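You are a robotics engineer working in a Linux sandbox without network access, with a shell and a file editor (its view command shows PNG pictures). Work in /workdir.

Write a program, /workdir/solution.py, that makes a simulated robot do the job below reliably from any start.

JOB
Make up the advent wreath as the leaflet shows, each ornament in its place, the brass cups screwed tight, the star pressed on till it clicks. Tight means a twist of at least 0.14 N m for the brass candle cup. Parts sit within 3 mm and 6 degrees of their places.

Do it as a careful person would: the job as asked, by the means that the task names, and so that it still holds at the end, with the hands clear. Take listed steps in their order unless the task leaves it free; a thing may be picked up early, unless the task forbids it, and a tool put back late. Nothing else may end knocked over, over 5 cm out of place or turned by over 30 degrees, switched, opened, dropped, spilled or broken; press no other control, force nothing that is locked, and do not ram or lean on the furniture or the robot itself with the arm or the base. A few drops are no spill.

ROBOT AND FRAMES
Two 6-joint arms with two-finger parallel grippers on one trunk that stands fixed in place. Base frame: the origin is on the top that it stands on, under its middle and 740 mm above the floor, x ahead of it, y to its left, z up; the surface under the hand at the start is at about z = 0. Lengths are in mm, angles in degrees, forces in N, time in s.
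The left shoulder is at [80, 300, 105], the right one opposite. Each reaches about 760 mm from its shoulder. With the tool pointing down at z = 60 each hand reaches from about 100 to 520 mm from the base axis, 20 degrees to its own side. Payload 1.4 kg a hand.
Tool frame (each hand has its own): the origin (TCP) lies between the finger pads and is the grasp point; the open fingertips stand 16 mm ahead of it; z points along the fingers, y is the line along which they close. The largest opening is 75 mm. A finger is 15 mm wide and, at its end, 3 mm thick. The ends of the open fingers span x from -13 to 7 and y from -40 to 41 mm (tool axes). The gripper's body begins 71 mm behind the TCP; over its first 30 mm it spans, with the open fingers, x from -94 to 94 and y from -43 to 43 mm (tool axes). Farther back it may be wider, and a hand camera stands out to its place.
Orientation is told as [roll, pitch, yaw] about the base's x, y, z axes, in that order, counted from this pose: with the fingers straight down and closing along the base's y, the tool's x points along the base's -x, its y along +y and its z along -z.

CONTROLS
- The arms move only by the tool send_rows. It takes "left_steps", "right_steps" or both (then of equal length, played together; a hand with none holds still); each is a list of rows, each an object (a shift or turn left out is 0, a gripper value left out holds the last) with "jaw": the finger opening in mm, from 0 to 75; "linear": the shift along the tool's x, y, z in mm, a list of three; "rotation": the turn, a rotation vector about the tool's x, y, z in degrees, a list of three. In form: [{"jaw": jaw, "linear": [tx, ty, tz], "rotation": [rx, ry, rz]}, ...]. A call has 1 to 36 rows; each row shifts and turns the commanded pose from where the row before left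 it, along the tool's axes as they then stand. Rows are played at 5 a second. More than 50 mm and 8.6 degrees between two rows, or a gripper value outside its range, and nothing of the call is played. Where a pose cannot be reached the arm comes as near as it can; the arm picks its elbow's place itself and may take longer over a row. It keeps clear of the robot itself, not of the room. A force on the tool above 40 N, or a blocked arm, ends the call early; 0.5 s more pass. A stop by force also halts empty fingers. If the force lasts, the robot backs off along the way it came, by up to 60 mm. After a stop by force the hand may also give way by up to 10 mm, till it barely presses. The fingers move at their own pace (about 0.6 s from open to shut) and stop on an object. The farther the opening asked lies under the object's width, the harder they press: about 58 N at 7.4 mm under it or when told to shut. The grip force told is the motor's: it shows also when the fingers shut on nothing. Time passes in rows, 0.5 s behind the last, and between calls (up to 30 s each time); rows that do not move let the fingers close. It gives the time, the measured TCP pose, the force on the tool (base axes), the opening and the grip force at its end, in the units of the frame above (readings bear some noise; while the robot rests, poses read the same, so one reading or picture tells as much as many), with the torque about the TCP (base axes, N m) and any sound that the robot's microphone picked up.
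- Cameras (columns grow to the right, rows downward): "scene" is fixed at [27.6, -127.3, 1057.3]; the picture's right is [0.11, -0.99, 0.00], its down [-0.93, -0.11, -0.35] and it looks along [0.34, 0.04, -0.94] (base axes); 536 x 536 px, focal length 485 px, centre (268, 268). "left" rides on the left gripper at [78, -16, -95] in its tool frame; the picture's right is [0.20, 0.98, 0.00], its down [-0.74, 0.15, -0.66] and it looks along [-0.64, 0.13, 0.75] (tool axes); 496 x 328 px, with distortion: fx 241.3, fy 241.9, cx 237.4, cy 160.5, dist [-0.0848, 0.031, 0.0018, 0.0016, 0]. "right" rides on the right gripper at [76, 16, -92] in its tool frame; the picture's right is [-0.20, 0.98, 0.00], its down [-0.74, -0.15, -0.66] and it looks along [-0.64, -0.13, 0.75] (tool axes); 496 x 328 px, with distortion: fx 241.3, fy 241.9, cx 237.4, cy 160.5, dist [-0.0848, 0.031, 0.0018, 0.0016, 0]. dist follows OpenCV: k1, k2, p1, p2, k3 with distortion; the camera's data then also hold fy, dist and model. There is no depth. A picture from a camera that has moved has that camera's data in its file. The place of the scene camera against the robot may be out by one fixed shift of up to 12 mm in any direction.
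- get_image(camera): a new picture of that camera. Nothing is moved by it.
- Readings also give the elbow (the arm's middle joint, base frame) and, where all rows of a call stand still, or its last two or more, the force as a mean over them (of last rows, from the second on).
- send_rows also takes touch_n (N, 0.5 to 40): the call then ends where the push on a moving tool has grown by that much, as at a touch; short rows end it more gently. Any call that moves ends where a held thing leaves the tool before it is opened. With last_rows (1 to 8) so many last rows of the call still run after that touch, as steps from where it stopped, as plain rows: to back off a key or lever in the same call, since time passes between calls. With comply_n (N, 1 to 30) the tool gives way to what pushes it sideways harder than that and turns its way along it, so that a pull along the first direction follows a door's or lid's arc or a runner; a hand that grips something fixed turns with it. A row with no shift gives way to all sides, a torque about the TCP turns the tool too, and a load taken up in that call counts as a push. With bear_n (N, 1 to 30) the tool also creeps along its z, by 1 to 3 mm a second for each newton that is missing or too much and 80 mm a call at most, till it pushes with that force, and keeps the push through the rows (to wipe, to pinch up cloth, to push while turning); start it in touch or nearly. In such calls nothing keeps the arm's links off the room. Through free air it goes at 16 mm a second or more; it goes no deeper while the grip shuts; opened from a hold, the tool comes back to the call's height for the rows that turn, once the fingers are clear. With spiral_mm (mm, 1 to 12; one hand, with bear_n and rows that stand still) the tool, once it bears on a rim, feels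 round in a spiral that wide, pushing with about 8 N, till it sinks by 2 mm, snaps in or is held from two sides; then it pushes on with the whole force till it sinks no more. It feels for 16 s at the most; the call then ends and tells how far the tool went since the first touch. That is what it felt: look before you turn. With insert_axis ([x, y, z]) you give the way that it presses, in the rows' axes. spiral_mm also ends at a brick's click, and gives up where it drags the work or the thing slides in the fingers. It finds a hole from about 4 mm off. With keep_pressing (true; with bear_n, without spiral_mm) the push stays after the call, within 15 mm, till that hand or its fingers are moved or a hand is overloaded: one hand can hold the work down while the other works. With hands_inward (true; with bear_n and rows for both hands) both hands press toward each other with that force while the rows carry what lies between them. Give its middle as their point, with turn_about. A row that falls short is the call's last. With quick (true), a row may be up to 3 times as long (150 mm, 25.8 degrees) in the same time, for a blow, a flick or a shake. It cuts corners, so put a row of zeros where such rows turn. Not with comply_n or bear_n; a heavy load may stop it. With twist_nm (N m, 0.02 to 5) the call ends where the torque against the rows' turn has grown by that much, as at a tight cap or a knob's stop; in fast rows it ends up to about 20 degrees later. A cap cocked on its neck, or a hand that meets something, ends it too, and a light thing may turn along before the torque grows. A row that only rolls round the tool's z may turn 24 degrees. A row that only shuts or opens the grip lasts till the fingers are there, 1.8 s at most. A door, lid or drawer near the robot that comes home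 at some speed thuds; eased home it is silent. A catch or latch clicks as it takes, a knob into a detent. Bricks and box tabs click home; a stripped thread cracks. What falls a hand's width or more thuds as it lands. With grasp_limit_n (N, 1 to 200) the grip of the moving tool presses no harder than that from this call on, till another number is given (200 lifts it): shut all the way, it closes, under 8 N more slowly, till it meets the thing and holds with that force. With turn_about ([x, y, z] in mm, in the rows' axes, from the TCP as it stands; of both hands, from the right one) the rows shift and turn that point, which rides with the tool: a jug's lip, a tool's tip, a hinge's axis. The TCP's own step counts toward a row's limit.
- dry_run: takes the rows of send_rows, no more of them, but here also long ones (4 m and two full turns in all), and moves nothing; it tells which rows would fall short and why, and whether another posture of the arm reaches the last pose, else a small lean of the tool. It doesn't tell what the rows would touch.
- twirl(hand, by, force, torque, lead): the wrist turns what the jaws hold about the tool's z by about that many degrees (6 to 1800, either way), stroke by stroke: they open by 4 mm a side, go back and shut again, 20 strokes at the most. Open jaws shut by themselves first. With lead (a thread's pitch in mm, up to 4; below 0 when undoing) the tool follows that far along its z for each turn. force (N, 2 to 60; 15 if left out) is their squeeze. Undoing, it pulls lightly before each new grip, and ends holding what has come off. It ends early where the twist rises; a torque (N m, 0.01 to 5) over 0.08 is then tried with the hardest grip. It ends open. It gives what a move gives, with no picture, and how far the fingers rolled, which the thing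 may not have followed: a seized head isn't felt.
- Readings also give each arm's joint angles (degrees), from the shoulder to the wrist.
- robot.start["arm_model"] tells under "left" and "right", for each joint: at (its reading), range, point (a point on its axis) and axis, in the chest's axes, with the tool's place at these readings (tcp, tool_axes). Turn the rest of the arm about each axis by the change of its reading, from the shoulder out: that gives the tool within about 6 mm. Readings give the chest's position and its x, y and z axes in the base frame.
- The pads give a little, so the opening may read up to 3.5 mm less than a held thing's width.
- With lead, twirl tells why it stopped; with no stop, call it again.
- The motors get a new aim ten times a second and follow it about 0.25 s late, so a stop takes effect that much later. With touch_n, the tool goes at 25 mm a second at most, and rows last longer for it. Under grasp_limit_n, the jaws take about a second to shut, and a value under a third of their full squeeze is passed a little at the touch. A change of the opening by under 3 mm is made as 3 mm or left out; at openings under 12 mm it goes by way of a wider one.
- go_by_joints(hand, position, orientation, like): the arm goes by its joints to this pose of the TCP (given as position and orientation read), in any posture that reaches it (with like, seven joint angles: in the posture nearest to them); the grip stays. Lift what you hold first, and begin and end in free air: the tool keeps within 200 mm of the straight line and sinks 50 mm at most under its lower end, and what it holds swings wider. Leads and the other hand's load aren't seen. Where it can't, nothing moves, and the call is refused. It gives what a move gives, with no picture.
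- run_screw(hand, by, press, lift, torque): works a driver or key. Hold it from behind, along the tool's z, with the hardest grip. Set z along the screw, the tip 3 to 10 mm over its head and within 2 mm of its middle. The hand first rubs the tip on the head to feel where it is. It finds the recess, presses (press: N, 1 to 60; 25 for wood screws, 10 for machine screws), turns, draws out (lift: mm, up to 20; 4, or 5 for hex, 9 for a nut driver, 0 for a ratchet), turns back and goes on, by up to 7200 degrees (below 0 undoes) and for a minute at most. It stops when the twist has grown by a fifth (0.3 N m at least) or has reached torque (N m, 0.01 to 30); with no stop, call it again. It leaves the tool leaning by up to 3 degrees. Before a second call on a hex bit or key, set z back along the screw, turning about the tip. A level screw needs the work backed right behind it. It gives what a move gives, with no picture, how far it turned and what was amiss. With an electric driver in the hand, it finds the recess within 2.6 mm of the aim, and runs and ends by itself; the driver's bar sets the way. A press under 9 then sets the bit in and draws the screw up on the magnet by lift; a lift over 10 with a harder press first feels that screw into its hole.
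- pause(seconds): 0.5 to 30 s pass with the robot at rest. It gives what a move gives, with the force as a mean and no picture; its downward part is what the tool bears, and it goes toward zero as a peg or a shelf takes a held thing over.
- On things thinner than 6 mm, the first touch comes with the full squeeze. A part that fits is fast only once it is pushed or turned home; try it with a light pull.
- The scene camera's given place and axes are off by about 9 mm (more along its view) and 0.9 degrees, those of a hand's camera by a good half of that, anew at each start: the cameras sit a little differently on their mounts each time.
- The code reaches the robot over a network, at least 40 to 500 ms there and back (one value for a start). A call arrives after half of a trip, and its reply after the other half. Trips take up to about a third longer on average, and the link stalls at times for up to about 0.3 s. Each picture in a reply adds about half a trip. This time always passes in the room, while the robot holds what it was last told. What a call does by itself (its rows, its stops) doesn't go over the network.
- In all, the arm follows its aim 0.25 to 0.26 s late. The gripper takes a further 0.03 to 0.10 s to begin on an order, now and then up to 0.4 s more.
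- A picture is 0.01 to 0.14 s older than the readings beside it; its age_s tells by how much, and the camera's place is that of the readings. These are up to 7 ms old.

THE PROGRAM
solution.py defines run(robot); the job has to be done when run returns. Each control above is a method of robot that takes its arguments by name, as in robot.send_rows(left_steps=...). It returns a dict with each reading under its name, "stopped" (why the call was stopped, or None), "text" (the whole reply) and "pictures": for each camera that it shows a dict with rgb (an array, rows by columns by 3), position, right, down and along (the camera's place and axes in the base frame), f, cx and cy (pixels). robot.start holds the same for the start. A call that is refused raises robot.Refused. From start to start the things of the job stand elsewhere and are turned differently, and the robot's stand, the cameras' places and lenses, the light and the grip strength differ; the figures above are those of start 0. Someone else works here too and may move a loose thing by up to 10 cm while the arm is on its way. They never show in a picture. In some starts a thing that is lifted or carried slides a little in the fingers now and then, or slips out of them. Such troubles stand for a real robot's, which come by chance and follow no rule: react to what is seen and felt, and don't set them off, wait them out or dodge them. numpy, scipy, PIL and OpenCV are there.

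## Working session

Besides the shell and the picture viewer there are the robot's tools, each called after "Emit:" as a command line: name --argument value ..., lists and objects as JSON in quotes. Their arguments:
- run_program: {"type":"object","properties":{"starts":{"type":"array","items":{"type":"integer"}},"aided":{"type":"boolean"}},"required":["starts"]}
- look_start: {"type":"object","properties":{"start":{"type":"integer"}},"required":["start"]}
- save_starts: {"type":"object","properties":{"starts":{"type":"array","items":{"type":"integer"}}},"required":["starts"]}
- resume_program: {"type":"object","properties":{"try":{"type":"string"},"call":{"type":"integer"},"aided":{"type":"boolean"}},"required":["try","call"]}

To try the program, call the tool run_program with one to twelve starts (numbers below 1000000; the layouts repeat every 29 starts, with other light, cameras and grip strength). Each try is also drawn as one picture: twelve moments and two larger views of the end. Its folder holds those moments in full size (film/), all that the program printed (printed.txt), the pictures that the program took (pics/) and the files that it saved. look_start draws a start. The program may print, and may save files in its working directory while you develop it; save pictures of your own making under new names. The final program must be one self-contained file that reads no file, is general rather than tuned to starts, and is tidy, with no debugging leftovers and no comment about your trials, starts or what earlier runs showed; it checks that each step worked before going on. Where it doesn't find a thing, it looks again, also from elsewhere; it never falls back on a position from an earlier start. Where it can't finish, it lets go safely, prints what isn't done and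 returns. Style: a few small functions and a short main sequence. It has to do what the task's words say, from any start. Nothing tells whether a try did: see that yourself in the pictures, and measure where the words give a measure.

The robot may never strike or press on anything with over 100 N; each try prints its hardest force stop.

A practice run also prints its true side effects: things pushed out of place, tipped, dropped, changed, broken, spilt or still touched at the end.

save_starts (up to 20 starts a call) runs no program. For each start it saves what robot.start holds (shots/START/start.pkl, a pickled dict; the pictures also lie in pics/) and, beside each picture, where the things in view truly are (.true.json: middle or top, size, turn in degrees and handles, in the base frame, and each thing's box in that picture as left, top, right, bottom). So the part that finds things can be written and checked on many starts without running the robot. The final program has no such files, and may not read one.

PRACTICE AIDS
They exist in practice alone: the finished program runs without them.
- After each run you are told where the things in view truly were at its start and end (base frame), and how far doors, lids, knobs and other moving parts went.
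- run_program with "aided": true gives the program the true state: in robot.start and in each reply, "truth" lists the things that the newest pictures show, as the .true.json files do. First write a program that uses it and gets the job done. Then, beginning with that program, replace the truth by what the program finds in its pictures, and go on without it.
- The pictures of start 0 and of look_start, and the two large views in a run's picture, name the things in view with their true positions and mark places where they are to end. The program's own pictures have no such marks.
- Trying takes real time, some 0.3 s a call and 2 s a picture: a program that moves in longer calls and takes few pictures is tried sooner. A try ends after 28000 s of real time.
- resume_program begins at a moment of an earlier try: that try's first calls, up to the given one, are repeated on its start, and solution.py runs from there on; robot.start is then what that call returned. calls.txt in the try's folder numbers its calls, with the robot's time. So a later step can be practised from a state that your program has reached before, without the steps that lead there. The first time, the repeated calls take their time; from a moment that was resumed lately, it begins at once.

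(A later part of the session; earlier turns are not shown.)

```bash
cd /workdir; cat src/d_shapes.py src/g_find.py
```

```text
from c_wreath import *
# ---------------------------------------------------------------- shapes and colours of the parts


def lathe(*rings):
    """Corner points of a convex body of revolution, from (height, radius) pairs."""
    around = spin(2, np.arange(0, 360, 15.))[:, :, 0]
    return np.vstack([around * radius + height * UP for height, radius in rings])


def ball(height, radius):
    return lathe(*[(height + radius * np.sin(a), radius * np.cos(a)) for a in np.radians(np.arange(-90, 91, 15))])


def block(x, y, z):
    return np.array(list(itertools.product(x, y, z)), float)


def star_points(height, outer, inner, half):
    """The five arms of the star, which stands in the x-z plane."""
    outline = [spin(1, 36. * k) @ (UP * (inner if k % 2 else outer)) + height * UP for k in range(10)]
    arms = [[outline[k - 1], outline[k], outline[k + 1], outline[(k + 5) % 10]] for k in range(0, 10, 2)]
    return [np.vstack([np.array(arm) + [0, y, 0] for y in (-half, half)]) for arm in arms]


STEM = [("wood", lathe((0, 3), (1, 4), (17.6, 4)), 0), ("green", lathe((17.6, 8), (25.6, 8)), 0)]
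# Each part is a list of convex pieces: colour, corner points above the part's foot, roughness.
SHAPES = {
    "cup": [("gold", lathe((0, 12), (9, 12)), 0), ("gold", lathe((9, 19), (10.2, 19)), 0),
            ("gold", lathe((10.2, 13.5), (29.7, 13.3), (30, 13)), 0)],
    "candle": [("red", lathe((0, 10.5), (92, 10.5), (101, 1)), 0)],
    "fir": [("wood", lathe((0, 4.5), (1, 5.5), (17.6, 5.5)), 0), ("wood", lathe((17.6, 10.7), (28, 10.7)), 0),
            ("green", lathe((28.2, 22), (30.2, 23), (48, 12.6)), 0), ("green", lathe((48, 17.8), (50, 17.8), (67.5, 9.9)), 0),
            ("green", lathe((67.5, 12.8), (69.5, 12.8), (87.3, 6.9)), 0), ("green", lathe((87.3, 7.9), (106, 6.5)), 0),
            ("wood", lathe((106, 2.5), (113, 2.5), (114, 1.5)), 0)],
    "star": [("gold", lathe((0, 7), (10, 7)), 0)] + [("gold", arm, 0) for arm in star_points(18, 17.5, 8.5, 4)],
    "blue": STEM + [("blue", ball(41, 15), 0)],
    "gold": STEM + [("gold", ball(41, 15), 0)],
    "cone": STEM + [("cone", lathe((24, 9), (30, 15), (38, 16), (46, 12)), 2), ("snow", lathe((49, 12), (55, 11), (61, 5)), 0)],
    "rose": STEM + [("pink", lathe((26, 7), (33, 11.5)), 2), ("pink", lathe((33, 11.5), (39, 17.5), (45, 14.5), (48, 8)), 2)],
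    "candle board": [("grey", block((-85, 85), (-110, 110), (0, 8)), 0), ("grey", block((16, 64), (-100, 100), (8, 26)), 0)],
    "trimmings board": [("grey", block((-85, 85), (-110, 110), (0, 8)), 0), ("grey", block((-56, -24), (-100, 100), (8, 26)), 0),
                        ("grey", block((19, 61), (19, 61), (8, 26)), 0), ("grey", block((38, 42), (-42, -38), (8, 15)), 0)],
}
BOARD_HOLES = {"candle board": block([40], (-75, -25, 25, 75), [26]),
               "trimmings board": np.vstack([block([-40], (-75, -25, 25, 75), [26]), [40, 40, 26]])}
REACHES = (8, 6, 4, 3, 2, 1.5, 1.5)   # how far from a silhouette its edges are sought, round by round
# How many there are; main colour; height of the middle; the tilts at which it can rest, and those at which it rests safely.
Kind = collections.namedtuple("Kind", "count colour core tilts stable")
KINDS = {
    "cup": Kind(4, "gold", 15, (0, 30, 52, 106, 180), (0, 106)),
    "candle": Kind(4, "red", 50, (0, 90), (0, 90)),
    "fir": Kind(1, "green", 50, (0, 103), (103,)),
    "star": Kind(1, "gold", 17, (0, 97), (97,)),
    "blue": Kind(1, "blue", 41, (0, 73), (73,)),
    "gold": Kind(1, "gold", 41, (0, 73), (73,)),
    "cone": Kind(1, "cone", 38, (0, 73), (73,)),
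    "rose": Kind(1, "pink", 39, (0, 73), (73,)),
}


class Part:
    """A thing of the job. Its pose is that of its foot; below floor it is sunk in a hole."""

    def __init__(self, kind, pose, floor=-99.):
        self.kind, self.pose, self.floor = kind, pose, floor
        self.shape = SHAPES[kind]
        self.score = 1.   # how well it explained the pictures in which it was found
        self.seat = None   # on the wreath
        self.turned, self.fast = 0, False   # how far it has been screwed in; whether it is screwed or pressed tight

    @property
    def core(self):
        return put(self.pose, KINDS[self.kind].core * UP)

    @property
    def tilt(self):
        return angle(self.pose[1][:, 2], UP)

    def at(self, pose):
        return Part(self.kind, pose, self.floor)


def lowest(part):
    return min(put(part.pose, points)[:, 2].min() for _, points, _ in part.shape)


def grown(mask, by):
    return cv2.dilate(mask.astype(np.uint8), cv2.getStructuringElement(cv2.MORPH_ELLIPSE, (2 * by + 1,) * 2)) > 0


def cone_mask(brown, brightness):
    """The pine cone's body shows as brown specks among dark ones."""
    specks = brown & (cv2.blur(brown.astype(np.float32), (9, 9)) > 0.08)
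    body = grown(grown(specks, 5) & (brown | (brightness < 0.16)), 1) & (brightness < 0.36)
    return cv2.morphologyEx(body.astype(np.uint8), cv2.MORPH_CLOSE, np.ones((3, 3))) > 0


def glints(rgb, gold):
    """Small burnt-out patches that adjoin brass."""
    patches, _ = ndimage.label((rgb[..., 0] > 247) & (rgb[..., 1] > 235))
    small = [i for i, box in enumerate(ndimage.find_objects(patches), 1) if max(patches[box].shape) < 90]
    return np.isin(patches, np.intersect1d(small, patches[grown(gold, 1)]))


def colour_masks(view):
    """Where each of the parts' colours shows in a view; "plain" is where bright ground shows."""
    if view.masks is None:
        rgb = view.rgb.astype(np.float32)
        high, low = rgb.max(2), rgb.min(2)
        greys = rgb[(high - low < 0.22 * high) & (high > 90) & (high < 250)]
        view.balance = np.float32(0.6 / (np.median(greys, axis=0) if len(greys) else np.full(3, 150)))
        hue, sat, val = cv2.split(cv2.cvtColor(cv2.GaussianBlur(rgb * view.balance, (0, 0), 0.6), cv2.COLOR_RGB2HSV))
        hue = wrap(hue - 120) + 120
        warm = (hue > 17) & (hue < 58)
        brass = grown(ndimage.binary_opening(warm & (sat > 0.52) & (val > 0.24), iterations=1), 12)
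        view.masks = masks = {
            "gold": brass & warm & ((sat > 0.52) & (val > 0.05) | (val > 0.88) & (sat > 0.2)),
            "red": (hue > -12) & (hue < 8) & (sat > 0.4) & (sat * val > 0.05),
            "pink": (hue > -35) & (hue < -4) & (sat > 0.22) & (sat < 0.62) & (val > 0.1),
            "blue": (hue > 205) & (hue < 245) & (sat > 0.42) & (sat * val > 0.045),
            "green": (hue > 95) & (hue < 170) & (sat > 0.25) & (val > 0.06),
        }
        masks["gold"] |= glints(rgb, masks["gold"])
        coloured = grown(ndimage.binary_opening(np.any(list(masks.values()), axis=0)), 2)
        free = ~coloured & (view.covered == 0)
        masks["cone"] = free & cone_mask(free & (hue > -10) & (hue < 38) & (sat > 0.2) & (val < 0.28), val)
        masks["wood"] = warm & (sat > 0.2) & (sat < 0.62) & (val > 0.15)
        masks["plain"] = ~np.any(list(masks.values()), axis=0) & (val > 0.3)
    return view.masks


def hulls(view, part):
    """For each piece above the floor: colour, roughness, and its outline's corners in the room and in the picture."""
    for colour, points, rough in part.shape:
        points = put(part.pose, points)
        if points[:, 2].max() > part.floor + 1:
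            points[:, 2] = np.maximum(points[:, 2], part.floor)
            pixels = view.project(points)
            corners = cv2.convexHull(pixels.astype(np.float32), returnPoints=False)[:, 0]
            yield colour, rough, points[corners], pixels[corners]


def paint(canvas, pixels, value=1):
    cv2.fillConvexPoly(canvas, (pixels * 8).round().astype(np.int32), value, cv2.LINE_8, 3)


def scale_at(view, point):
    return view.focal[0] / max((point - view.pose[0]) @ view.pose[1][:, 2], 30)


def unhidden(view, part, others):
    """The view, with what other parts hide of this part or blur with it counted as covered."""
    colour_masks(view)
    hidden = np.zeros_like(view.covered)
    sight, foot = part.core - view.pose[0], max(part.floor, lowest(part))
    for other in others:
        if other is not part and angle(other.core - view.pose[0], sight) < 45:
            alike = KINDS[other.kind].colour == KINDS[part.kind].colour
            if alike or norm((other.core - view.pose[0])[:2]) < norm(sight[:2]) + 15:
                for _, _, _, pixels in hulls(view, other if alike else Part(other.kind, other.pose, max(other.floor, foot))):
                    paint(hidden, pixels)
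    view = copy.copy(view)
    view.covered = view.covered | grown(hidden, 2)
    return view


def outward(pixels):
    sides = np.roll(pixels, -1, axis=0) - pixels
    return unit(np.c_[sides[:, 1], -sides[:, 0]]), norm(sides)


def outline(view, part):
    """Evenly spread points of each piece's silhouette: colour, roughness, points, pixels and outward normals."""
    pieces = list(hulls(view, part))
    sides = [outward(piece[3]) for piece in pieces]
    for i, ((colour, rough, points, _), (normals, lengths)) in enumerate(zip(pieces, sides)):
        ends = np.cumsum(lengths)
        along = np.linspace(0, ends[-1], int(np.clip(ends[-1] / 1.5, 8, 150)), endpoint=False)
        side = np.minimum(np.searchsorted(ends, along, side="right"), len(ends) - 1)
        share = (1 - (ends[side] - along) / np.maximum(lengths[side], 1e-6))[:, None]
        spots = points[side] * (1 - share) + np.roll(points, -1, axis=0)[side] * share
        at = view.project(spots)
        free = view.sees(at, 4) & (spots[:, 2] > part.floor + 1.5)
        for j, (other, (other_normals, _)) in enumerate(zip(pieces, sides)):
            if j != i:
                free &= ((at + normals[side]) @ other_normals.T - (other[3] * other_normals).sum(1)).max(1) > 0.5
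        if free.any() and colour != "snow":
            yield colour, rough, spots[free], at[free], normals[side][free]


def sample(image, pixels):
    pixels = pixels.astype(np.float32)
    return cv2.remap(image, pixels[..., 0], pixels[..., 1], cv2.INTER_LINEAR, borderMode=cv2.BORDER_REPLICATE)


def find_edges(view, colour, pixels, normals, reach):
    """How far along each normal the colour ends, to a fraction of a pixel; NaN where it is not seen to."""
    steps = np.arange(-reach - 2, reach + 2.1, 1.)
    inside = sample(colour_masks(view)[colour].view(np.uint8), pixels[:, None] + normals[:, None] * steps[:, None]) > 0
    ends = inside[:, :-3] & inside[:, 1:-2] & ~inside[:, 2:-1] & ~inside[:, 3:]
    places = steps[1:-2] + 0.5
    shift = places[np.where(ends, abs(places), 99).argmin(1)]
    line = pixels[:, None] + normals[:, None] * (shift[:, None] + np.arange(-2.75, 3, 0.5))[..., None]
    good = ends.any(1) & view.sees(line[:, 2:-2], 1).all(1)
    if colour != "cone":
        colours = sample(view.rgb, line) * view.balance
        good &= norm(colours[:, :2].mean(1) - colours[:, -2:].mean(1)) > 0.14
        colours **= 2.2
        contrast = colours[:, :2].mean(1) - colours[:, -2:].mean(1)
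        share = np.einsum("nkc,nc->nk", colours - colours[:, -2:].mean(1, keepdims=True), contrast)
        share = np.clip((share / np.maximum(norm(contrast) ** 2, 1e-6)[:, None] - 0.5) * 1.6 + 0.5, 0, 1)
        shift += share.sum(1) * 0.5 - 3
    return np.where(good, shift, np.nan)


def edge_points(view, part, reach):
    """Silhouette points with the edges found within reach (mm) of them: points, pixels, normals, spreads."""
    found = [np.zeros((0, 8))]
    scale = scale_at(view, part.core)
    for colour, rough, points, pixels, normals in outline(view, part):
        shift = find_edges(view, colour, pixels, normals, max(2, round(max(reach, 2 * rough) * scale)))
        spread = np.full(len(points), 0.9 + rough * scale * np.sqrt(len(points) / 3 + 4))
        found.append(np.c_[points, pixels + normals * shift[:, None], normals, spread][~np.isnan(shift)])
    return np.split(np.vstack(found), [3, 5, 7], axis=1)


def edge_misses(view, part, reach):
    """A function that tells how badly the part's silhouette lies on the edges, for a motion of part or camera."""
    points, pixels, normals, spread = edge_points(view, part, reach)
    points, slack = put(inverse(part.pose), points), max(reach * scale_at(view, part.core), 2)

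    def gaps(pose, camera):
        return ((view.project(put(pose, points), camera) - pixels) * normals).sum(1)

    weights = min(1, 3 / slack) / np.hypot(spread[:, 0], gaps(part.pose, view.pose) * 2 / slack)
    return lambda pose=part.pose, camera=view.pose: without_bloom(gaps(pose, camera), weights)


def refine(misses, poses, pivots):
    """One Gauss-Newton step on some poses, each turning about its pivot; misses(*poses) gives the residuals."""
    def moved(steps):
        return [compose((pivot + step[:3], turn(step[3:])), shifted(pose, -pivot))
                for pose, pivot, step in zip(poses, pivots, steps.reshape(-1, 6))]

    now, steps = misses(*poses), np.eye(6 * len(poses))
    slopes = np.stack([(misses(*moved(step)) - now) / 0.01 for step in steps * 0.01], 1)
    return moved(-np.linalg.solve(slopes.T @ slopes + 1e-3 * steps, slopes.T @ now))


def fit_part(views, part, prior, reaches=REACHES):
    """The part, moved until its silhouette lies on the edges in the views."""
    for reach in reaches:
        edges = [edge_misses(view, part, reach) for view in views]
        part = part.at(*refine(lambda at: np.concatenate([prior(at)] + [misses(at) for misses in edges]), [part.pose], [part.core]))
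    return part


def without_bloom(gaps, weights, bloom=0.25):
    """Weighted gaps, less the share that an outline seen a little too fat or thin accounts for."""
    total = weights @ weights + 1e-9
    return weights * (gaps - (1 - 1 / np.sqrt(1 + total * bloom ** 2)) * (weights ** 2 @ gaps) / total)


def near_pose(pose, shift, tilt, twist=30., about=0.):
    """A prior that holds a pose near this one, at a point of its axis; shift may differ by axis."""
    def prior(at):
        return np.r_[(put(at, about * UP) - put(pose, about * UP)) / shift, turn_of(pose[1].T @ at[1]) / [tilt, tilt, twist]]
    return prior


def likeness(views, part, enough=0.45):
    """From 0 to 1, how well the part at its pose explains the colours there and next to it, if enough of it shows."""
    right = wrong = 0.
    shown = []
    for view in views:
        masks, scale = colour_masks(view), scale_at(view, part.core)
        pieces = sorted(hulls(view, part), key=lambda piece: -norm(piece[2].mean(0) - view.pose[0]))
        rim = int(5 * scale) + 1
        corners = np.vstack([piece[3] for piece in pieces])
        low = np.clip(corners.min(0).astype(int) - rim, 0, view.rgb.shape[1::-1])
        high = np.clip(corners.max(0).astype(int) + rim + 2, 0, view.rgb.shape[1::-1])
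        if (high > low).all():
            box = np.s_[low[1]:high[1], low[0]:high[0]]
            body, free = np.zeros((high - low)[::-1], np.uint8), view.covered[box] == 0
            for piece in pieces:
                paint(body, piece[3] - low, 1 + (piece[0] == "snow"))
            own, inside = masks[KINDS[part.kind].colour][box] & free, body == 1
            fitting = np.any([masks[colour][box] for colour in {piece[0] for piece in pieces} - {"snow"}], axis=0)
            right += (inside & fitting & free).sum() / scale
            beside = (own & grown(body, rim) & ~inside).sum() - (own & (body == 2)).sum() / 2
            wrong += ((inside & masks["plain"][box] & free).sum() + beside) / scale
            shown.append((inside & own).sum() / max(inside.sum(), 1))
    return right / (right + wrong + 1) * min(1, sum(shown) / min(len(views), 2.5) / enough) if shown else 0.
from f_site import *
# ---------------------------------------------------------------- finding the things


def find_board(site, views, sign):
    """The board on one side of the wreath: a rectangle darker and bluer than the table."""
    x, y = np.mgrid[-190:230:2, 90:510:2]
    ground = np.stack([x, y * sign, 0 * x], -1) + site.middle + 8 * UP
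    layers = []
    for view in views:
        masks, pixels = colour_masks(view), view.project(ground)
        rgb = np.log(sample(view.rgb, pixels) * view.balance + 0.01)
        plain = view.sees(pixels, 2) & (sample(masks["plain"].view(np.uint8), pixels) > 0)
        layers.append(np.ma.array(np.minimum(rgb @ [2.5, 0.5, -2], -0.3), mask=~plain))
    shade = np.ma.median(np.ma.stack(layers), axis=0)
    shade = shade.filled(np.ma.median(shade)).astype(np.float32)
    best = -np.inf
    offsets = np.stack(np.mgrid[-140:141:2, -140:141:2], -1)
    for yaw in np.arange(-30, 30.1, 1.5):
        out = (abs((offsets * [1, sign]) @ spin(2, yaw)[:2, :2]) - [85, 110]).max(-1)
        frame = np.where(abs(out) < 8, np.sign(out), 0)
        frame[frame < 0] *= (frame > 0).sum() / (frame < 0).sum()
        match = cv2.filter2D(shade, -1, frame.astype(np.float32))[40:-40, 50:-50]
        if match.max() > best:
            i, j = np.unravel_index(match.argmax(), match.shape)
            best, pose = match.max(), (ground[i + 40, j + 50] * [1, 1, 0], spin(2, yaw))
    return Part("candle board" if sign > 0 else "trimmings board", pose)


def true_up(board, views, parts):
    """Moves a board onto the holes that show in it and the parts that stand in them."""
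    marks = [(view, find_marks(view.rgb)) for view in views]
    points = np.vstack([view.on_level(found[:, :2], 26)[found[:, 2] < 0.25] for view, found in marks if len(found)]
                       + [part.pose[0] for part in parts if part.floor == 26] * 3 + [np.zeros((0, 3))])
    holes, prior = BOARD_HOLES[board.kind], near_pose(board.pose, [6, 6, 0.01], 0.01, 3)
    for reach in (15, 10, 5, 3):
        apart = norm((points[:, None] - put(board.pose, holes))[..., :2])
        near, own = apart.min(1) < reach, holes[apart.argmin(1)]
        board.pose, = refine(lambda at: np.r_[(put(at, own) - points)[near, :2].ravel() * 2 / reach, prior(at)],
                             [board.pose], [board.pose[0]])


def colour_votes(views, cells, colours):
    """For each colour, the points above the cells that show it in several views and the ground in hardly any."""
    low, high = cells.min(0) - 18, cells.max(0) + 18
    grid = np.stack(np.meshgrid(np.arange(low[0], high[0], 5), np.arange(low[1], high[1], 5), np.arange(5, 105, 7.),
                                indexing="ij"), -1)
    votes = {colour: np.zeros(grid.shape[:-1], np.float32) for colour in [*colours, "plain"]}
    for view in views:
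        pixels = view.project(grid)
        seen = view.sees(pixels)
        column, row = pixels[seen].round().astype(int).T
        masks = colour_masks(view)
        masks = masks | {"plain": masks["plain"] & ~grown(masks["cone"], 8)}
        for colour, count in votes.items():
            count[seen] += masks[colour][row, column]
    return grid, {colour: np.where((votes[colour] >= 2) & (votes[colour] >= 3 * votes["plain"]), votes[colour], 0)
                  for colour in colours}


def best_views(views, point, count=5):
    showing = [view for view in views if view.sees(view.project(point), 10)]
    return sorted(showing, key=lambda view: norm(view.pose[0] - point))[:count]


def resting(kind, tilt, heading, point, level):
    """A part at rest on a level, with its core over a point."""
    R = spin(2, heading) @ spin(0, tilt)
    return Part(kind, (np.r_[(point - R[:, 2] * KINDS[kind].core)[:2], level - lowest(Part(kind, (0 * UP, R)))], R))


def guesses(site, kind, point):
    """The ways in which a part can stand or lie at a point."""
    level = site.level(point)
    out = [resting(kind, tilt, heading, point, level) for tilt in KINDS[kind].tilts
           for heading in (range(0, 360, 15) if tilt % 180 or kind == "star" else [0])]
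    if level > 20 and kind not in ("cup", "star"):
        out.append(Part(kind, (np.r_[point[:2], level - 18], LEVEL), level))
    return out


def settled(views, guess, shift=(8, 8, 4), reaches=REACHES):
    """A resting part fitted to the views. What stands nearly upright stands upright."""
    core = KINDS[guess.kind].core
    stands = guess.tilt < 1 and guess.kind != "cup"
    part = fit_part(views, guess, near_pose(guess.pose, shift, *((0.5, 30) if stands else (12, 4)), core), reaches)
    if part.tilt < 9:
        R = swing(part.pose[1][:, 2], UP) @ part.pose[1]
        part.pose = part.core - core * UP, R
    return part


def star_turns(star):
    """The five poses in which the star's points look the same."""
    middle = put(star.pose, 18 * UP)
    turns = [star.pose[1] @ spin(1, 72. * k) for k in range(5)]
    return [star.at((middle - 18 * R[:, 2], R)) for R in turns]


def sunk(site, part):
    """How deep a part reaches into the table, the wreath's base or a board's plate."""
    corners = put(part.pose, np.vstack([points for _, points, _ in part.shape]))
    return -clearance(np.c_[corners, 0 * corners[:, 0]], np.array(site.ground()))


def adrift(site, part):
    """How far a part floats above, or is sunk in, what it would rest on."""
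    if part.floor > 0:
        return abs(lowest(part) - part.floor + 18)
    return max(sunk(site, part), lowest(part) - site.level(part.core))


def identify(site, views, kinds, point, known):
    """The part, of one of these kinds, that best explains what the views show at a point beside the known parts."""
    def rank(parts):
        for part in parts:
            part.score = likeness(views, part) - max(adrift(site, part) - 3, 0) / 40
        return sorted(parts, key=lambda part: -part.score)

    views = [unhidden(view, Part(kinds[0], (point - KINDS[kinds[0]].core * UP, LEVEL)), known)
             for view in best_views(views, point)]
    tried = [guess for kind in kinds for guess in rank(guesses(site, kind, point))[:2]]
    tried += [guess for kind in kinds for guess in guesses(site, kind, point) if guess.tilt < 1 and kind != "star"]
    part = rank([settled(views, guess) for guess in tried])[0]
    if part.kind == "star" and part.tilt > 9:
        part = rank([settled(views, guess, 3, (3, 2, 1.5)) for guess in star_turns(part)])[0]
    return part


def densest(points, weights):
    tree = KDTree(points)
    point = points[np.argmax([weights[near].sum() for near in tree.query_ball_point(points, 13)])]
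    for _ in range(3):
        near = tree.query_ball_point(point, 22)
        point = np.average(points[near], axis=0, weights=weights[near])
    return point


def find_parts(site, views, cells):
    """Adds the parts that show above the cells and are not yet known."""
    grid, votes = colour_votes(views, cells, dict.fromkeys(kind.colour for kind in KINDS.values()))
    ruled_out = (norm((grid - site.wreath[0])[..., :2]) < WREATH_RADIUS + 12) & (grid[..., 2] < WREATH_TOP + 6)
    ruled_out |= norm(grid - put(site.wreath, BOW)) < 32
    ruled_out |= clearance(np.concatenate([grid, 0 * grid[..., :1]], -1)[..., None, :], np.array(site.room())) < 5
    for colour, weight in votes.items():
        points, weight = grid[(weight > 0) & ~ruled_out], weight[(weight > 0) & ~ruled_out]
        kinds = [kind for kind in KINDS if KINDS[kind].colour == colour]
        for _ in range(sum(KINDS[kind].count for kind in kinds) + 3):
            keep = np.ones(len(points), bool)
            for known in site.parts:
                keep &= clearance(np.c_[points, 0 * weight][:, None], np.array(part_solids(known))) > 8
            points, weight = points[keep], weight[keep]
            if weight.sum() < 15:
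                break
            point = densest(points, weight)
            part = identify(site, views, kinds, point, site.parts)
            if part.score > 0.3: site.note("found", colour, point, part.kind, round(part.score, 2), part.pose[0], round(part.tilt))  #DEV
            if part.score > 0.5:
                site.parts.append(part)
            points, weight = points[norm(points - point) > 18], weight[norm(points - point) > 18]


def take_stock(site, arm, views, cells):
    """Adds what one arm's views show of the board and the parts on its side. Of surplus parts, the likeliest stay."""
    if len(site.boards) < 2:
        site.boards.append(find_board(site, views, arm.sign))
    known = len(site.parts)
    find_parts(site, views, cells)
    true_up(site.boards[arm.sign < 0], views, site.parts)
    for part in site.parts[known:]:
        part.pose = settled([unhidden(view, part, site.parts) for view in best_views(views, part.core)], part).pose
        part.pose = shifted(part.pose, np.clip(sunk(site, part), 0, 4) * UP)
    site.parts.sort(key=lambda part: (part.seat is None, -part.score))
    site.parts = [part for i, part in enumerate(site.parts)
                  if sum(other.kind == part.kind for other in site.parts[:i]) < KINDS[part.kind].count]


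def survey(site):
    """Finds all parts that are not on the wreath. While some are missing, it looks again from elsewhere."""
    site.parts = [part for part in site.parts if part.seat is not None]
    site.unseen = True
    cells, views = table_cells(site, 35), {arm: [] for arm in site.arms}
    for start in (120, -60, -60):
        for arm in site.arms:
            own = cells[(cells - site.middle)[:, 1] * arm.sign > start]
            if site.missing():
                views[arm] += survey_views(site, arm, own, 7)
                take_stock(site, arm, views[arm], own)
    site.unseen = False
```

```bash
cd /workdir; cat src/c_wreath.py; cat dev/hook.py dev/mk.py dev/ed.py dev/sum.sh dev/sg.sh dev/hm1.py; ls; ls runs | tail -20
```

```text
from b_arm import *
# ---------------------------------------------------------------- the wreath as a landmark

WREATH_TOP, WREATH_RADIUS, PITCH_RADIUS, STUD_HEIGHT = 34., 116., 74., 7.
IS_STUD = np.array([0, 1, 0, 1, 0, 1, 0, 1, 0])
SEATS = np.vstack([spin(2, 45. * np.arange(8)) @ [PITCH_RADIUS, 0, 0], [0, 0, 0]])   # 0 is opposite the bow
MARKS = SEATS + np.outer(IS_STUD, UP) * STUD_HEIGHT / 2
BOW = np.array([-122., 0., -12.])
FINGERTIPS = np.array([[4.3, -39., 15.1], [4.3, 39., 15.1]])   # apexes of the open fingers in the pictures
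USUAL_FLEX = np.array([0, 0.6, 0.6, 2.5, 8, 0])   # degrees per metre of lever
# How far an arm may differ from its drawing: joint offsets, flex, camera place and turn, base place and tilt.
SPREADS = np.r_[1, 1, 1.2, 3, 3, 3, 0.1, 0.6, 2, 2, 1.8, 3, 5, 5, 6, 0.4, 0.4, 0.4, 9, 4, 3, 0.4, 0.35]


def wreath_pose(x, y, yaw):
    return np.array([x, y, WREATH_TOP]), spin(2, yaw)


def find_marks(rgb):
    """Small dark holes and brass studs on a bright ground, as rows of column, row, brassiness."""
    blue = cv2.GaussianBlur(rgb[..., 2].astype(np.float32), (0, 0), 0.6)
    ground = cv2.morphologyEx(blue, cv2.MORPH_CLOSE, cv2.getStructuringElement(cv2.MORPH_ELLIPSE, (35, 35)))
    count, labels, stats, _ = cv2.connectedComponentsWithStats((blue < 0.6 * ground).astype(np.uint8))
    marks = []
    for i in range(1, count):
        x, y, w, h, area = stats[i]
        inside = min(x, y, rgb.shape[1] - x - w, rgb.shape[0] - y - h) >= 4
        if not (inside and 6 <= area <= 900 and area > 0.5 * w * h and max(w, h) < 4.5 * min(w, h)):
            continue
        box = np.s_[y - 4:y + h + 4, x - 4:x + w + 4]
        spot = labels[box] == i
        near = ndimage.binary_dilation(spot, iterations=2)
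        ring = ndimage.binary_dilation(spot, iterations=4) & ~near
        dim, bright = np.percentile(blue[box][ring], [5, 50])
        if dim < 0.75 * bright or bright < 70:
            continue
        weight = np.clip((0.9 * bright - blue[box]) / max(0.9 * bright - np.median(blue[box][spot]), 1), 0, 1) * near
        weight[ndimage.binary_erosion(ndimage.binary_fill_holes(spot))] = 1
        row, column = ndimage.center_of_mass(weight + 1e-6 * spot)
        tint = rgb[box][spot].mean(0) / rgb[box][ring].mean(0)
        marks.append((column + x - 4, row + y - 4, np.clip(tint[0] / tint[2] - 1, 0, 0.6)))
    return np.array(marks, float).reshape(-1, 3)


def match_marks(view, yaw, leeway):
    """Finds the pattern of holes and studs anywhere in a view. Gives its rough x, y and yaw, or None."""
    marks = find_marks(view.rgb)
    points = view.on_level(marks[:, :2], WREATH_TOP + 1) if len(marks) else np.zeros((0, 3))
    near = norm(points - view.pose[0]) < 600
    marks, seen = marks[near], points[near, 0] + 1j * points[near, 1]
    model = (MARKS[:, 0] + 1j * MARKS[:, 1]) * np.exp(1j * np.radians(yaw))
    best, found = 5.4, None
    for (i, j), (a, b) in itertools.product(itertools.combinations(range(len(seen)), 2), itertools.permutations(range(9), 2)):
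        factor = (model[a] - model[b]) / (seen[i] - seen[j])
        if not (0.7 < abs(factor) < 1.4 and abs(cmath.phase(factor)) <= np.radians(leeway)):
            continue
        miss = abs(((seen - seen[i]) * factor + model[a])[:, None] - model)
        ids = np.flatnonzero(miss.min(0) < 14)
        matched = marks[miss.argmin(0)[ids]]
        score = (1 - (miss.min(0)[ids] / 14) ** 2).sum() + 2 * (matched[:, 2] - matched[:, 2].mean()) @ IS_STUD[ids]
        if score > best and len(ids) > 4:
            middle = seen[i] - model[a] / factor
            best, found = score, (middle.real, middle.imag, yaw - np.angle(factor, deg=True))
            view.marks = ids, matched[:, :2]
    return found


def find_fingertips(views):
    """Pixels of the two open fingertips, from the dark shape that all views share."""
    grey = np.percentile([cv2.cvtColor(v.rgb, cv2.COLOR_RGB2GRAY) for v in views], 80, axis=0).astype(np.float32)
    view, mount = views[0], views[0].arm.mount
    pixels = view.project(FINGERTIPS, mount)
    tips = []
    for (u, v), ahead in zip(pixels.astype(int), unit(view.project(FINGERTIPS + UP, mount) - pixels)):
        patch = cv2.resize(grey[v - 32:v + 40, u - 36:u + 36], None, fx=4, fy=4, interpolation=cv2.INTER_CUBIC)
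        labels, _ = ndimage.label(patch < np.percentile(patch, [4, 70]).mean())
        finger = np.argwhere(labels == np.bincount(labels[-1], minlength=2)[1:].argmax() + 1)[:, ::-1]
        finger = (finger + 0.5) / 4 - 0.5 + [u - 36, v - 32]
        tips.append(finger[finger @ ahead > (finger @ ahead).max() - 3].mean(0))
    return np.array(tips)


def calibrate(arms, views, guess):
    """Fits the arms' bases, joint offsets, flex and camera mounts, and the wreath, to the marks seen. Gives x, y, yaw."""
    seen, weights = np.zeros((len(views), 9, 2)), np.zeros((len(views), 9, 1))
    for i, (ids, pixels) in enumerate(view.marks for view in views):
        seen[i, ids], weights[i, ids] = pixels, 1 / 0.25
    joints = np.array([view.joints for view in views])
    bends = levers(joints)
    groups = [[i for i, view in enumerate(views) if view.arm is arm] for arm in arms]
    cuts = [3, 3 + len(SPREADS) * len(arms)]

    def model(arm, own):
        place, axes = nominal_mount(arm.sign)
        base = arm.read_base[0] + own[18:21], turn([own[21] + 0.28 * arm.sign, own[22] - 0.87, 0])
        return own[:6], own[6:12] + USUAL_FLEX, (place + own[12:15], turn(own[15:18]) @ axes), base

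    def misses(x):
        wreath, owns, play = (a.reshape(-1, n) for a, n in zip(np.split(x, cuts), (3, len(SPREADS), 3)))
        points = put(wreath_pose(*wreath[0]), MARKS)
        out = [play / 0.6, owns / SPREADS]
        for arm, own, group in zip(arms, owns, groups):
            offsets, flex, mount, base = model(arm, own)
            cameras = shifted(compose(forward(base, (joints + offsets + flex * bends)[group]), mount), play[group])
            out.append((views[group[0]].project(points, cameras) - seen[group]) * weights[group])
            if arm.tips is not None:
                out.append((views[group[0]].project(FINGERTIPS, mount) - arm.tips) / 0.5)
        return np.concatenate([part.ravel() for part in out])

    x = np.r_[guess, np.zeros(len(SPREADS) * len(arms) + 3 * len(views))]
    for slack in (99, 99, 30, 10, 4, 3, 3, 3):
        now = misses(x)
        trust = 1 / np.hypot(1, now / slack)
        slopes = np.stack([misses(x + step) - now for step in np.eye(len(x)) * 0.001], 1) * trust[:, None] / 0.001
        x -= np.linalg.solve(slopes.T @ slopes + 1e-6 * np.eye(len(x)), slopes.T @ (now * trust))
    for arm, own in zip(arms, x[3:cuts[1]].reshape(len(arms), -1)):
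        arm.offsets, arm.flex, arm.mount, arm.base = model(arm, own)
    for view in views:
        view.pose = compose(forward(view.arm.base, view.joints + view.arm.error(view.joints)), view.arm.mount)
    calibrate.rms = np.sqrt(np.mean(misses(x) ** 2))  #DEV
    return x[:3]


def viewing_pose(arm, target, yaw, lean, side, distance):
    """The tool pose (or a stack) that shows a point in the part of the picture clear of the fingers."""
    sight = np.multiply.outer(distance, unit([-0.42, 0.1 * arm.sign, 0.9]))
    return compose((target, tool_axes(yaw, lean, side)), (-sight - arm.mount[0], LEVEL))
"""development logging: wraps the robot, records calls and views"""
import sys,pickle,numpy as np,time
sys.path.insert(0,'/workdir/src')
np.set_printoptions(precision=2,suppress=True,linewidth=220)
LOGF=None
def say(*a):
    global LOGF
    if LOGF is None: LOGF=open('dev.txt','w')
    print(*a,file=LOGF,flush=True)
class Rob:
    def __init__(s,robot): s._r=robot;s.start=robot.start;s.Refused=robot.Refused;s.n=0;s.truth={};s.last=[];s.note(robot.start);s.f=open('calls.pkl','wb');s.verbose=False
    def note(s,r):
        if 'truth' in r:
            s.all=r['truth']
            if r.get('pictures'): s.last=s.last[-8:]+[s.all]
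            for t in r['truth']: s.truth[t['name']]=t
        if 'clock' in r: s.clock=r['clock']
    def __getattr__(s,name):
        if name=='all': raise AttributeError(name)
        def call(**k):
            r=getattr(s._r,name)(**k);s.n+=name!='dry_run';s.note(r)
            pickle.dump((s.n,name,k,{a:b for a,b in r.items() if a!='pictures'}),s.f);s.f.flush()
            if name!='get_image':
                ex={a:b for a,b in r.items() if not a.startswith(('left_','right_','chest','left joints','right joints')) and a not in('text','pictures','truth','clock') and b is not None}
                if ex and 'torque grew' not in str(ex) or s.verbose:
                    side=k.get('hand') or ('left' if 'left_steps' in k else 'right')
                    say('   #',s.n,side,'f',r.get(side+'_ft_force'),'t',r.get(side+'_ft_torque'),'w',r.get(side+'_grip_width'),str(ex)[:110])
            return r
        return call
    def find(s,word): return [t for t in s.all if word in t['name']]
VF=None
def keep(view,rob,tag=''):
    global VF
    if VF is None: VF=open('views.pkl','wb')
    pickle.dump(dict(n=rob.n,tag=tag,side=view.arm.side,rgb=view.rgb,pose=view.pose,joints=view.joints,width=view.width,mount=view.arm.mount,tool=view.arm.pose,focal=view.focal,middle=view.middle,dist=view.dist,truth=getattr(rob,'all',None)),VF);VF.flush()
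def loadall(f):
    o=[]
    with open(f,'rb') as h:
        while True:
            try:o.append(pickle.load(h))
            except Exception:return o
NAMES={'cup':'brass candle cup','candle':'red advent candle','fir':'tall wooden fir','blue':'blue bauble pick','gold':'gold bauble pick','cone':'pine cone pick','rose':'pink rose pick','star':'tree star'}
MID=dict(cup=15,candle=50,fir=57,star=18,blue=28,gold=28,cone=31,rose=24.5)
def truth(site,part,foot=None):
    """true place (aided): measured minus true, and wreath motion"""
    rob=site.arms[0].robot
    if not hasattr(rob,'all'): return ''
    W=rob.truth.get('wreath base')
    if W is None: return ''
    a=np.radians(W['yaw']+90);c=np.array(W['centre'],float)+[8.7*np.cos(a),8.7*np.sin(a),0]
    if not hasattr(site,'w0'): site.w0=c,W['yaw'],np.r_[site.middle[:2]-c[:2],0]
    m=part.pose[0]+part.pose[1][:,2]*MID[part.kind];ts=[t for t in rob.all if t['name']==NAMES[part.kind]]
    d=c-site.w0[0];ws=' WREATH %s %s'%(d[:2].round(),W['yaw']-site.w0[1]) if np.linalg.norm(d)>1.5 or abs(W['yaw']-site.w0[1])>1 else ''
    if not ts: return '| unseen'+ws
    t=min(ts,key=lambda t:np.linalg.norm(t['centre']+site.w0[2]-m))
    return '| err %s tilt %s foot %s yaw %s'%((m-t['centre']-site.w0[2]).round(),t.get('tilt'),t['foot_top_z'][0],t['yaw'])+ws
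def checkpoint(site):
    rob=site.arms[0].robot;keepers=[(a.robot,a.reply,a.blind.masks) for a in site.arms]
    for a in site.arms: a.robot=a.reply=a.blind.masks=None
    pickle.dump(site,open(f'site{rob.n}.pkl','wb'))
    for a,k in zip(site.arms,keepers): a.robot,a.reply,a.blind.masks=k
    say('checkpoint',rob.n,'clock',rob.clock,'cpu %.0f'%time.process_time())
def restore(robot,run,n):
    import glob
    site=pickle.load(open(glob.glob(f'/workdir/runs/{run}*/site{n}.pkl')[0],'rb'));rob=Rob(robot);rob.n=n
    for a in site.arms: a.robot=rob;a.reply=robot.start
    for p in site.parts: p.turned=getattr(p,'turned',0)
    return site
def verdict(rob):
    """true final state, from all that was seen in the last views (aided)"""
    if not hasattr(rob,'all'): return
    T={}
    for ts in rob.last[-6:]:
        for t in ts: T[t['name'],tuple(np.round(np.array(t['centre'])/6))]=t
    W=[t for t in T.values() if t['name']=='wreath base']
    if not W: return say('VERDICT no wreath')
    W=W[0];a=np.radians(W['yaw']+90);c=np.array(W['centre'][:2])+8.7*np.array([np.cos(a),np.sin(a)]);bad=[]
    for k,seat,z in [('cup',s,34) for s in(1,3,5,7)]+[('candle',s,45) for s in(1,3,5,7)]+[('fir',8,16.5),('star',8,122),('blue',2,16.5),('cone',0,16.5),('rose',4,16.5),('gold',6,16.5)]:
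        p=c+(74*np.array([np.cos(a+seat*np.pi/4),np.sin(a+seat*np.pi/4)]) if seat<8 else 0);ts=[t for t in T.values() if t['name']==NAMES[k]]
        t=min(ts,key=lambda t:np.linalg.norm(t['centre'][:2]-p)) if ts else None
        if t is None: bad.append(f'{k}{seat} unseen');continue
        d=np.linalg.norm(t['centre'][:2]-p);y=(t['yaw']-W['yaw']+90)%180-90
        if d>2.7 or abs(t['foot_top_z'][0]-z)>.6 or t.get('tilt',0)>3 or k=='star' and abs(y)>3: bad.append(f"{k}{seat} off {d:.0f} z {t['foot_top_z'][0]} tilt {t.get('tilt')} yaw {y}")
    say('VERDICT',bad or 'OK','clock',rob.clock,'cpu %.0f'%time.process_time())
"""writes the development stub, with a frozen copy of the sources: mk.py [RUN CALL]"""
import sys
body="i_job.run(rob:=Rob(robot))"
if len(sys.argv)>2: body=f"site=restore(robot,'{sys.argv[1]}',{sys.argv[2]});rob=site.arms[0].robot;i_job.work(site)"
open('/workdir/solution.py','w').write(f"""import sys;sys.path.insert(0,'/workdir/dev')
from hook import *
import i_job,traceback
def run(robot):
    try: {body}
    except Exception: say(traceback.format_exc())
    verdict(rob)
""")
def sub(f,a,b,n=1):
    f='/workdir/src/'+f;s=open(f).read();assert a in s,(f,a);open(f,'w').write(s.replace(a,b,n))
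def cut(f,a,b,new):
    """replace from marker a up to (not including) marker b"""
    f='/workdir/src/'+f;s=open(f).read();i=s.index(a);j=s.index(b,i+1) if b else len(s);open(f,'w').write(s[:i]+new+s[j:])
#!/bin/bash
for d in $(ls -d /workdir/runs/$1* | sort -t t -k3 -n); do echo "=== $(basename $d) $(grep learnt $d/dev.txt | sed 's/.*\] //')"; grep -E "TROUBLE|VERDICT|Error|SLIP|no watch|stopped|heard|WREATH" $d/dev.txt | grep -v "'snap'" | sed -E 's/ f \[[^]]*\] t \[[^]]*\]//; s/TROUBLE//; s/.*(WREATH.*)/\1/' | uniq | cut -c1-${W:-120}; done
#!/bin/bash
W=300 /workdir/dev/seg.sh $1 $2 $3 | sed -E 's/held \[[^]]*\] fix \[[^]]*\]( \[[^]]*\.[^]]*\])?//; s/([0-9]\.[0-9])[0-9]+/\1/g; s/ yaw.*//; s/stopped in row//' | grep -v -E "stands (fir|star)|askew|checkpoint" | cut -c1-${C:-125}
from rep import *
C=[]
for run in ('030_start0','030_start8','030_start23','030_start24'):
    D=loadall(f'/workdir/runs/{run}/views.pkl')
    for a,b in zip(D,D[1:]):
        if b['n']==a['n']+1 and a['side']!=b['side']:
            v=mkview(b);eye=put(inverse(a['tool']),b['pose'][0]);P=put(a['tool'],np.array([[-100,0,-70.],[-100,0,-110],[-60,0,-30],[-44,0,-170]]))
            if v.sees(v.project(P),5).all(): C.append((abs(unit(eye-[-90,0,-70])[1]),run,a,b))
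C.sort(key=lambda c:-c[0]);ims=[];seen=[]
for s,run,a,b in C:
    if any(r==run and abs(n-a['n'])<40 for r,n in seen): continue
    seen.append((run,a['n']));v=mkview(b);im,M=crop(v,put(a['tool'],np.array([-55,0,-75.])),110,560)
    im=np.clip(im*2.2,0,255).astype(np.uint8)
    for x,y,z,r in np.vstack([body_balls(1 if a['side']=='left' else -1),finger_balls(a['width'])]):
        P=put(a['tool'],np.array([x,y,z]));p=M@np.r_[v.project(P),1];cv2.circle(im,tuple(p.astype(int)),int(r*scale_at(v,P)*abs(M[0,0])),(0,255,255),1)
    ims.append(im);print(s,run,a['n'])
    if len(ims)==3:break
tile(ims,3,'/workdir/view/a.png',['']*3)
dev
pics
runs
shots
solution.py
src
start0
view
026_start25
026_start5
026_start6
027_start1
027_start6
028_start6
029_start6
030_start0
030_start1
030_start14
030_start17
030_start2
030_start22
030_start23
030_start24
030_start25
030_start27
030_start5
030_start8
031_start27
```

```bash
cd /workdir; cat dev/own1.py; cat dev/rep.py; cat dev/seg.sh; cat dev/det2.py
```

```text
import sys;sys.path.insert(0,'/workdir/dev')
from hook import *
from i_job import *
from scipy.optimize import differential_evolution as de
D=pickle.load(open('runs/031_start27/dry.pkl','rb'))
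Q=np.array([p[-1] for p,t in D]);bad=np.array(['short' in t for p,t in D])
base=np.array([60.,300,105]),LEVEL
elbow,hinge,wrist,tools=links(base,Q);root=base[0]
H=np.concatenate([carried(finger_balls(46)[::3],tools),carried(body_balls(1),tools)],1)
up=strung(np.broadcast_to(root,elbow.shape),elbow,7,0)
du=(norm(H[:,:,None,:3]-up[:,None,:,:3]).min(-1)-H[...,3]).min(-1)
def gap(x):
    S=np.array([solid((np.array([x[0],300,0]),LEVEL),(x[1],x[2],x[3]),x[4]),solid((np.array([60,300,0]),LEVEL),(0,0,x[5]),x[6]),solid((0*UP,LEVEL),(0,0,x[8]),x[9])])
    return np.minimum(clearance(H,S),du-x[7])
def cost(x):
    g=gap(x);return np.log1p(np.exp(np.where(bad,g,-g)/3)).mean()
r=de(cost,[(0,100),(0,100),(0,160),(0,140),(0,60),(50,200),(20,100),(20,80),(50,300),(20,120)],popsize=6,maxiter=70,seed=0,polish=False)
print(r.x,r.fun);g=gap(r.x)
for lo in range(-30,40,5): m=(g>=lo)&(g<lo+5);print(lo,m.sum(),bad[m].sum())
print((g>=40).sum(),bad[g>=40].sum())
for i in np.flatnonzero(bad&(g>12)): print(g[i].round(),Q[i].round(),tools[0][i].round(),D[i][1][70:130])
"""replays logged views on a checkpoint"""
from crops import *
from i_job import *
import glob,hook
class FakeRob: n=0
def load(run,n):
    ns=[int(f.split('site')[-1][:-4]) for f in glob.glob(f'/workdir/runs/{run}/site*.pkl')];m=max(x for x in ns if x<=n)
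    site=pickle.load(open(f'/workdir/runs/{run}/site{m}.pkl','rb'))
    for a in site.arms: a.robot=FakeRob()
    return site
def view_of(site,d):
    v=mkview(d);v.arm=site.arms[d['side']=='right'];v.arm.read_q=d['joints'];v.arm.lag=np.zeros(6);v.arm.width=d['width'];return v
def over(v,parts,P,half,size=400,reach=2,others=None):
    im,M=crop(v,P,half,size);T=lambda p:tuple(np.round((M@[p[0],p[1],1])*16).astype(int))
    for part in parts:
        u=unhidden(v,part,others or parts)
        for c,r,pts,px,n in outline(u,part):
            for p in px: cv2.circle(im,T(p),10,(255,255,0),-1,cv2.LINE_AA,4)
        for p in edge_points(u,part,reach)[1]: cv2.circle(im,T(p),10,(255,0,255),-1,cv2.LINE_AA,4)
    return im
def show(*a): print(*a)
Site.note=lambda s,*a:print(*a)
Site.truth=lambda *a:''
#!/bin/bash
# seg.sh START FROM TO : log lines between two call numbers
grep -v -E "^\[[0-9]+\] found|^    twist|\{'stops so far[^,]*, the hardest at [0-9]+ N'\}|wreath \[" /workdir/runs/$1/dev.txt | awk -v a=$2 -v b=$3 '{if(match($0,/^\[[0-9]+\]/)){n=substr($0,2,RLENGTH-2)+0} else if($1=="#"){n=$2+0}; if(n>=a&&n<=b)print}' | sed -E 's/ +/ /g; s/ t \[[^]]*\]//' | cut -c1-${W:-175}
"""re-runs the survey's detection on logged views: det2.py RUN starts"""
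from rep import *
Site.note=lambda *a:0
def first(run):
    n=min(int(f.split('site')[-1][:-4]) for f in glob.glob(f'/workdir/runs/{run}/site*.pkl'));s=load(run,n)
    n0=int([l for l in open(f'/workdir/runs/{run}/dev.txt') if 'learnt' in l][0][1:].split(']')[0])
    D=[d for d in loadall(f'/workdir/runs/{run}/views.pkl') if n0<d['n']<=n];T={}
    for d in D:
        for t in d['truth']: T[t['name'],tuple(t['centre'])]=t
    W=[t for t in T.values() if t['name']=='wreath base'][0];c0=np.array(W['centre'])+spin(2,W['yaw']+90)@[8.7,0,0]
    s.shift=np.r_[s.wreath[0][:2]-c0[:2],0];s.T=list(T.values());s.V=[view_of(s,d) for d in D];return s
if __name__=='__main__':
  for n in eval(sys.argv[2]):
    s=first(f'{sys.argv[1]}_start{n}');s.parts=[];s.boards=[];cells=table_cells(s,35)
    for a in s.arms: take_stock(s,a,[v for v in s.V if v.arm is a],cells[(cells[:,1]-s.wreath[0][1])*a.sign>120])
    o=[]
    for p in s.parts:
        c=put(p.pose,MID[p.kind]*UP);ts=[t for t in s.T if t['name']==NAMES[p.kind]];t=min(ts,key=lambda t:norm(t['centre']-c+s.shift));d=c-t['centre']-s.shift
        if norm(d)>7 or p.score<.75 or abs(p.tilt-t['tilt'])>4 or p.kind=='cone': o.append('%s[%.0f %.0f %.0f|%d/%d %.2f]'%(p.kind[:4],*d,p.tilt,t['tilt'],p.score))
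        if p.kind=='cone':
            V=[unhidden(v,p,s.parts) for v in best_views(s.V,p.core)];G=[g for g in guesses(s,'cone',p.core) if abs(g.tilt-p.tilt)>30]
            G=sorted(G,key=lambda g:-likeness(V,g))[:3];o.append('other %.2f'%max(likeness(V,settled(V,g)) for g in G))
    print(n,s.missing(),*o,flush=True)
```

```bash
cd /workdir; dev/sum.sh 030
```

```text
=== 030_start0 0.53 20
[569]   SLIP (-8, 0) 0.82 0.91
[674]   SLIP (28, 0) 0.14 0.22
VERDICT OK clock 1693.2 cpu 86
=== 030_start1 0.61 20
[278]  [('cup', 1)] the cup is not where it was
   # 424 left w 46.2 {'stopped': 'stopped in row 6 (left hand): the force on the tool passed its limit at 56 N (the read
[424]  [('cup', 3)] the left arm did not arrive: stopped in row 6 (left hand): the force on the tool passed its limit at
   # 427 left w 58.1 {'stopped': 'stopped in row 2 (left hand): the arm was blocked (hand on something outside); the com
[433]  [('cup', 3)] the left arm did not arrive: out of reach
[442]  [('cup', 3)] the left arm did not arrive: out of reach
   # 445 left w 74.5 {'stopped': 'stopped in row 2 (left hand): the arm was blocked (hand on something outside); the com
[451]  [('cup', 3)] the left arm did not arrive: out of reach
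[460]  [('cup', 3)] the left arm did not arrive: out of reach
    raise Trouble(f"the {self.side} arm did not arrive: {self.reply['stopped'] or 'out of reach'}")
VERDICT ['cup1 off 1 z 38.0 tilt 0 yaw 71.0', 'cup3 off 104 z 34.0 tilt 0 yaw -65.0', 'candle1 off 139 z 8.0 tilt 0 yaw 
=== 030_start2 0.52 20
   # 79 right w 25.5 {'stopped': 'stopped in row 1 (right hand): the held thing left the tool; the commanded pose is now
[162]   no watch no clear way for the right arm
[391]  [('cup', 3)] the cup does not go into its seat
[515]  [('star', 8)] the star cannot be put there as it is held
[522]  [('star', 8)] the star cannot be put there as it is held
[528]  [('star', 8)] the star cannot be put there as it is held
[534]  [('star', 8)] the star cannot be put there as it is held
[540]  [('star', 8)] the star cannot be put there as it is held
VERDICT ['candle1 off 141 z 8.0 tilt 0 yaw 9.0', 'candle3 off 160 z 8.0 tilt 0 yaw 9.0', 'candle5 off 256 z 8.0 tilt 0 y
=== 030_start5 0.54 20
[162]   no watch no clear way for the right arm
[220]  [('cup', 5)] the fingers closed to 36.8 mm instead of 26
   # 221 left w 25.8 {'stopped': 'stopped in row 1 (left hand): the held thing left the tool; the commanded pose is now 
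[598]  [('star', 8)] the star does not go into its seat
[664]  [('blue', 2)] the blue cannot be put there as it is held
[671]  [('blue', 2)] the blue cannot be put there as it is held
[793]  [('cone', 0)] the cone is not in the fingers as it should be
[927]   no watch no clear way for the right arm
[978]  [('candle', 5)] the candle does not go into its seat
[986]   no watch no clear way for the right arm
VERDICT ['cone0 off 6 z 21.0 tilt 68 yaw 80.0'] clock 2200.1 cpu 169
=== 030_start8 0.53 20
[278]  [('cup', 5)] the fingers closed to 36.4 mm instead of 26
[409]  [('cup', 1)] the fingers closed to 36.4 mm instead of 26
[701]  [('star', 8)] the star does not stand in its seat
[819]   SLIP (-8, 0) 0.81 0.95
[827]   SLIP (-8, 0) 0.64 0.93
VERDICT OK clock 2048.8 cpu 139
=== 030_start14 0.67 20
[484]  [('star', 8)] no hand can get at the star
[539]  [('star', 8)] the star does not stand in its seat
[637]  [('cone', 0)] the cone is not where it was
[690]  [('cone', 0)] no hand can get at the cone
[742]  [('cone', 0)] no hand can get at the cone
[867]   SLIP (-8, 0) 0.66 0.75
VERDICT OK clock 2249.0 cpu 169
=== 030_start17 0.48 20
[79]  [('cup', 7)] the fingers closed to 36.7 mm instead of 26
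[395]  [('cup', 1)] the fingers closed to 36.3 mm instead of 26
[496]  [('cup', 3)] the fingers closed to 36.3 mm instead of 26
[673]  [('star', 8)] the fingers closed to 14.0 mm instead of 33
[802]  [('star', 8)] the star does not go into its seat
[864]  [('star', 8)] the star is not where it was
[979]  [('star', 8)] no star is to be found
[1091]  [('star', 8)] no star is to be found
VERDICT ['candle1 off 141 z 8.0 tilt 0 yaw 2.0', 'candle3 off 176 z 8.0 tilt 0 yaw 2.0', 'candle5 off 267 z 8.0 tilt 0 y
=== 030_start22 0.54 20
[506]  [('star', 8)] no hand can get at the star
[570]  [('star', 8)] the star does not stand in its seat
[695]   SLIP (-8, 0) 0.74 0.83
[797]   SLIP (-8, -45) 0.59 0.96
[801]  [('candle', 7)] the candle is not in the fingers as it should be
[823]  [('candle', 7)] the candle has turned in the fingers
[889]   SLIP (-8, -45) 0.62 0.96
[893]  [('candle', 7)] the candle is not in the fingers as it should be
[914]  [('candle', 7)] the candle has turned in the fingers
[920]  [('candle', 7)] no clear way for the right arm
VERDICT ['candle1 off 121 z 58.0 tilt 39 yaw -8.0', 'candle3 off 157 z 58.0 tilt 39 yaw -8.0', 'candle5 off 102 z 96.0 t
=== 030_start23 0.58 20
[235]  [('cup', 1)] the cup is not where it was
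[399]   no watch no clear way for the right arm
[606]   SLIP (-8, 0) 0.76 0.89
VERDICT OK clock 1852.8 cpu 107
=== 030_start24 0.63 20
[347]  [('cup', 1)] the cup does not go into its seat
   # 522 left w 20.0 {'stopped': 'stopped in row 1 (left hand): the force on the tool passed its limit at 40 N (the read
[522]  [('fir', 8)] the fingers closed to 20.0 mm instead of 30
   # 593 left w 51.9 {'stopped': 'stopped in row 5 (left hand): the force on the tool passed its limit at 40 N (the read
[593]  [('fir', 8)] the left arm did not arrive: stopped in row 5 (left hand): the force on the tool passed its limit at
   # 664 left w 51.9 {'stopped': 'stopped in row 6 (left hand): the force on the tool passed its limit at 40 N (the read
[664]  [('fir', 8)] the left arm did not arrive: stopped in row 6 (left hand): the force on the tool passed its limit at
[806]  [('fir', 8)] the fir does not go into its seat
[812]  [('fir', 8)] no clear way for the left arm
VERDICT ['candle1 off 149 z 8.0 tilt 0 yaw 4.0', 'candle3 off 168 z 8.0 tilt 0 yaw 4.0', 'candle5 off 264 z 8.0 tilt 0 y
=== 030_start25 0.62 20
[76]  [('cup', 7)] the cup is not where it was
[401]  [('cup', 3)] the left arm did not arrive: out of reach
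[575]  [('star', 8)] the fingers closed to 8.3 mm instead of 33
[710]  [('star', 8)] the star does not go into its seat
[890]   no watch the left arm did not arrive: out of reach
[989]   SLIP (-8, 0) 0.71 0.82
VERDICT OK clock 2639.9 cpu 187
=== 030_start27 0.59 20
[329]  [('cup', 3)] the left arm did not arrive: out of reach
[385]  [('cup', 3)] the left arm did not arrive: out of reach
[439]  [('cup', 3)] the left arm did not arrive: out of reach
[493]  [('cup', 3)] the left arm did not arrive: out of reach
[547]  [('cup', 3)] the left arm did not arrive: out of reach
VERDICT ['cup3 off 105 z 34.0 tilt 0 yaw 2.0', 'candle1 off 144 z 8.0 tilt 0 yaw -2.0', 'candle3 off 172 z 8.0 tilt 0 ya
```

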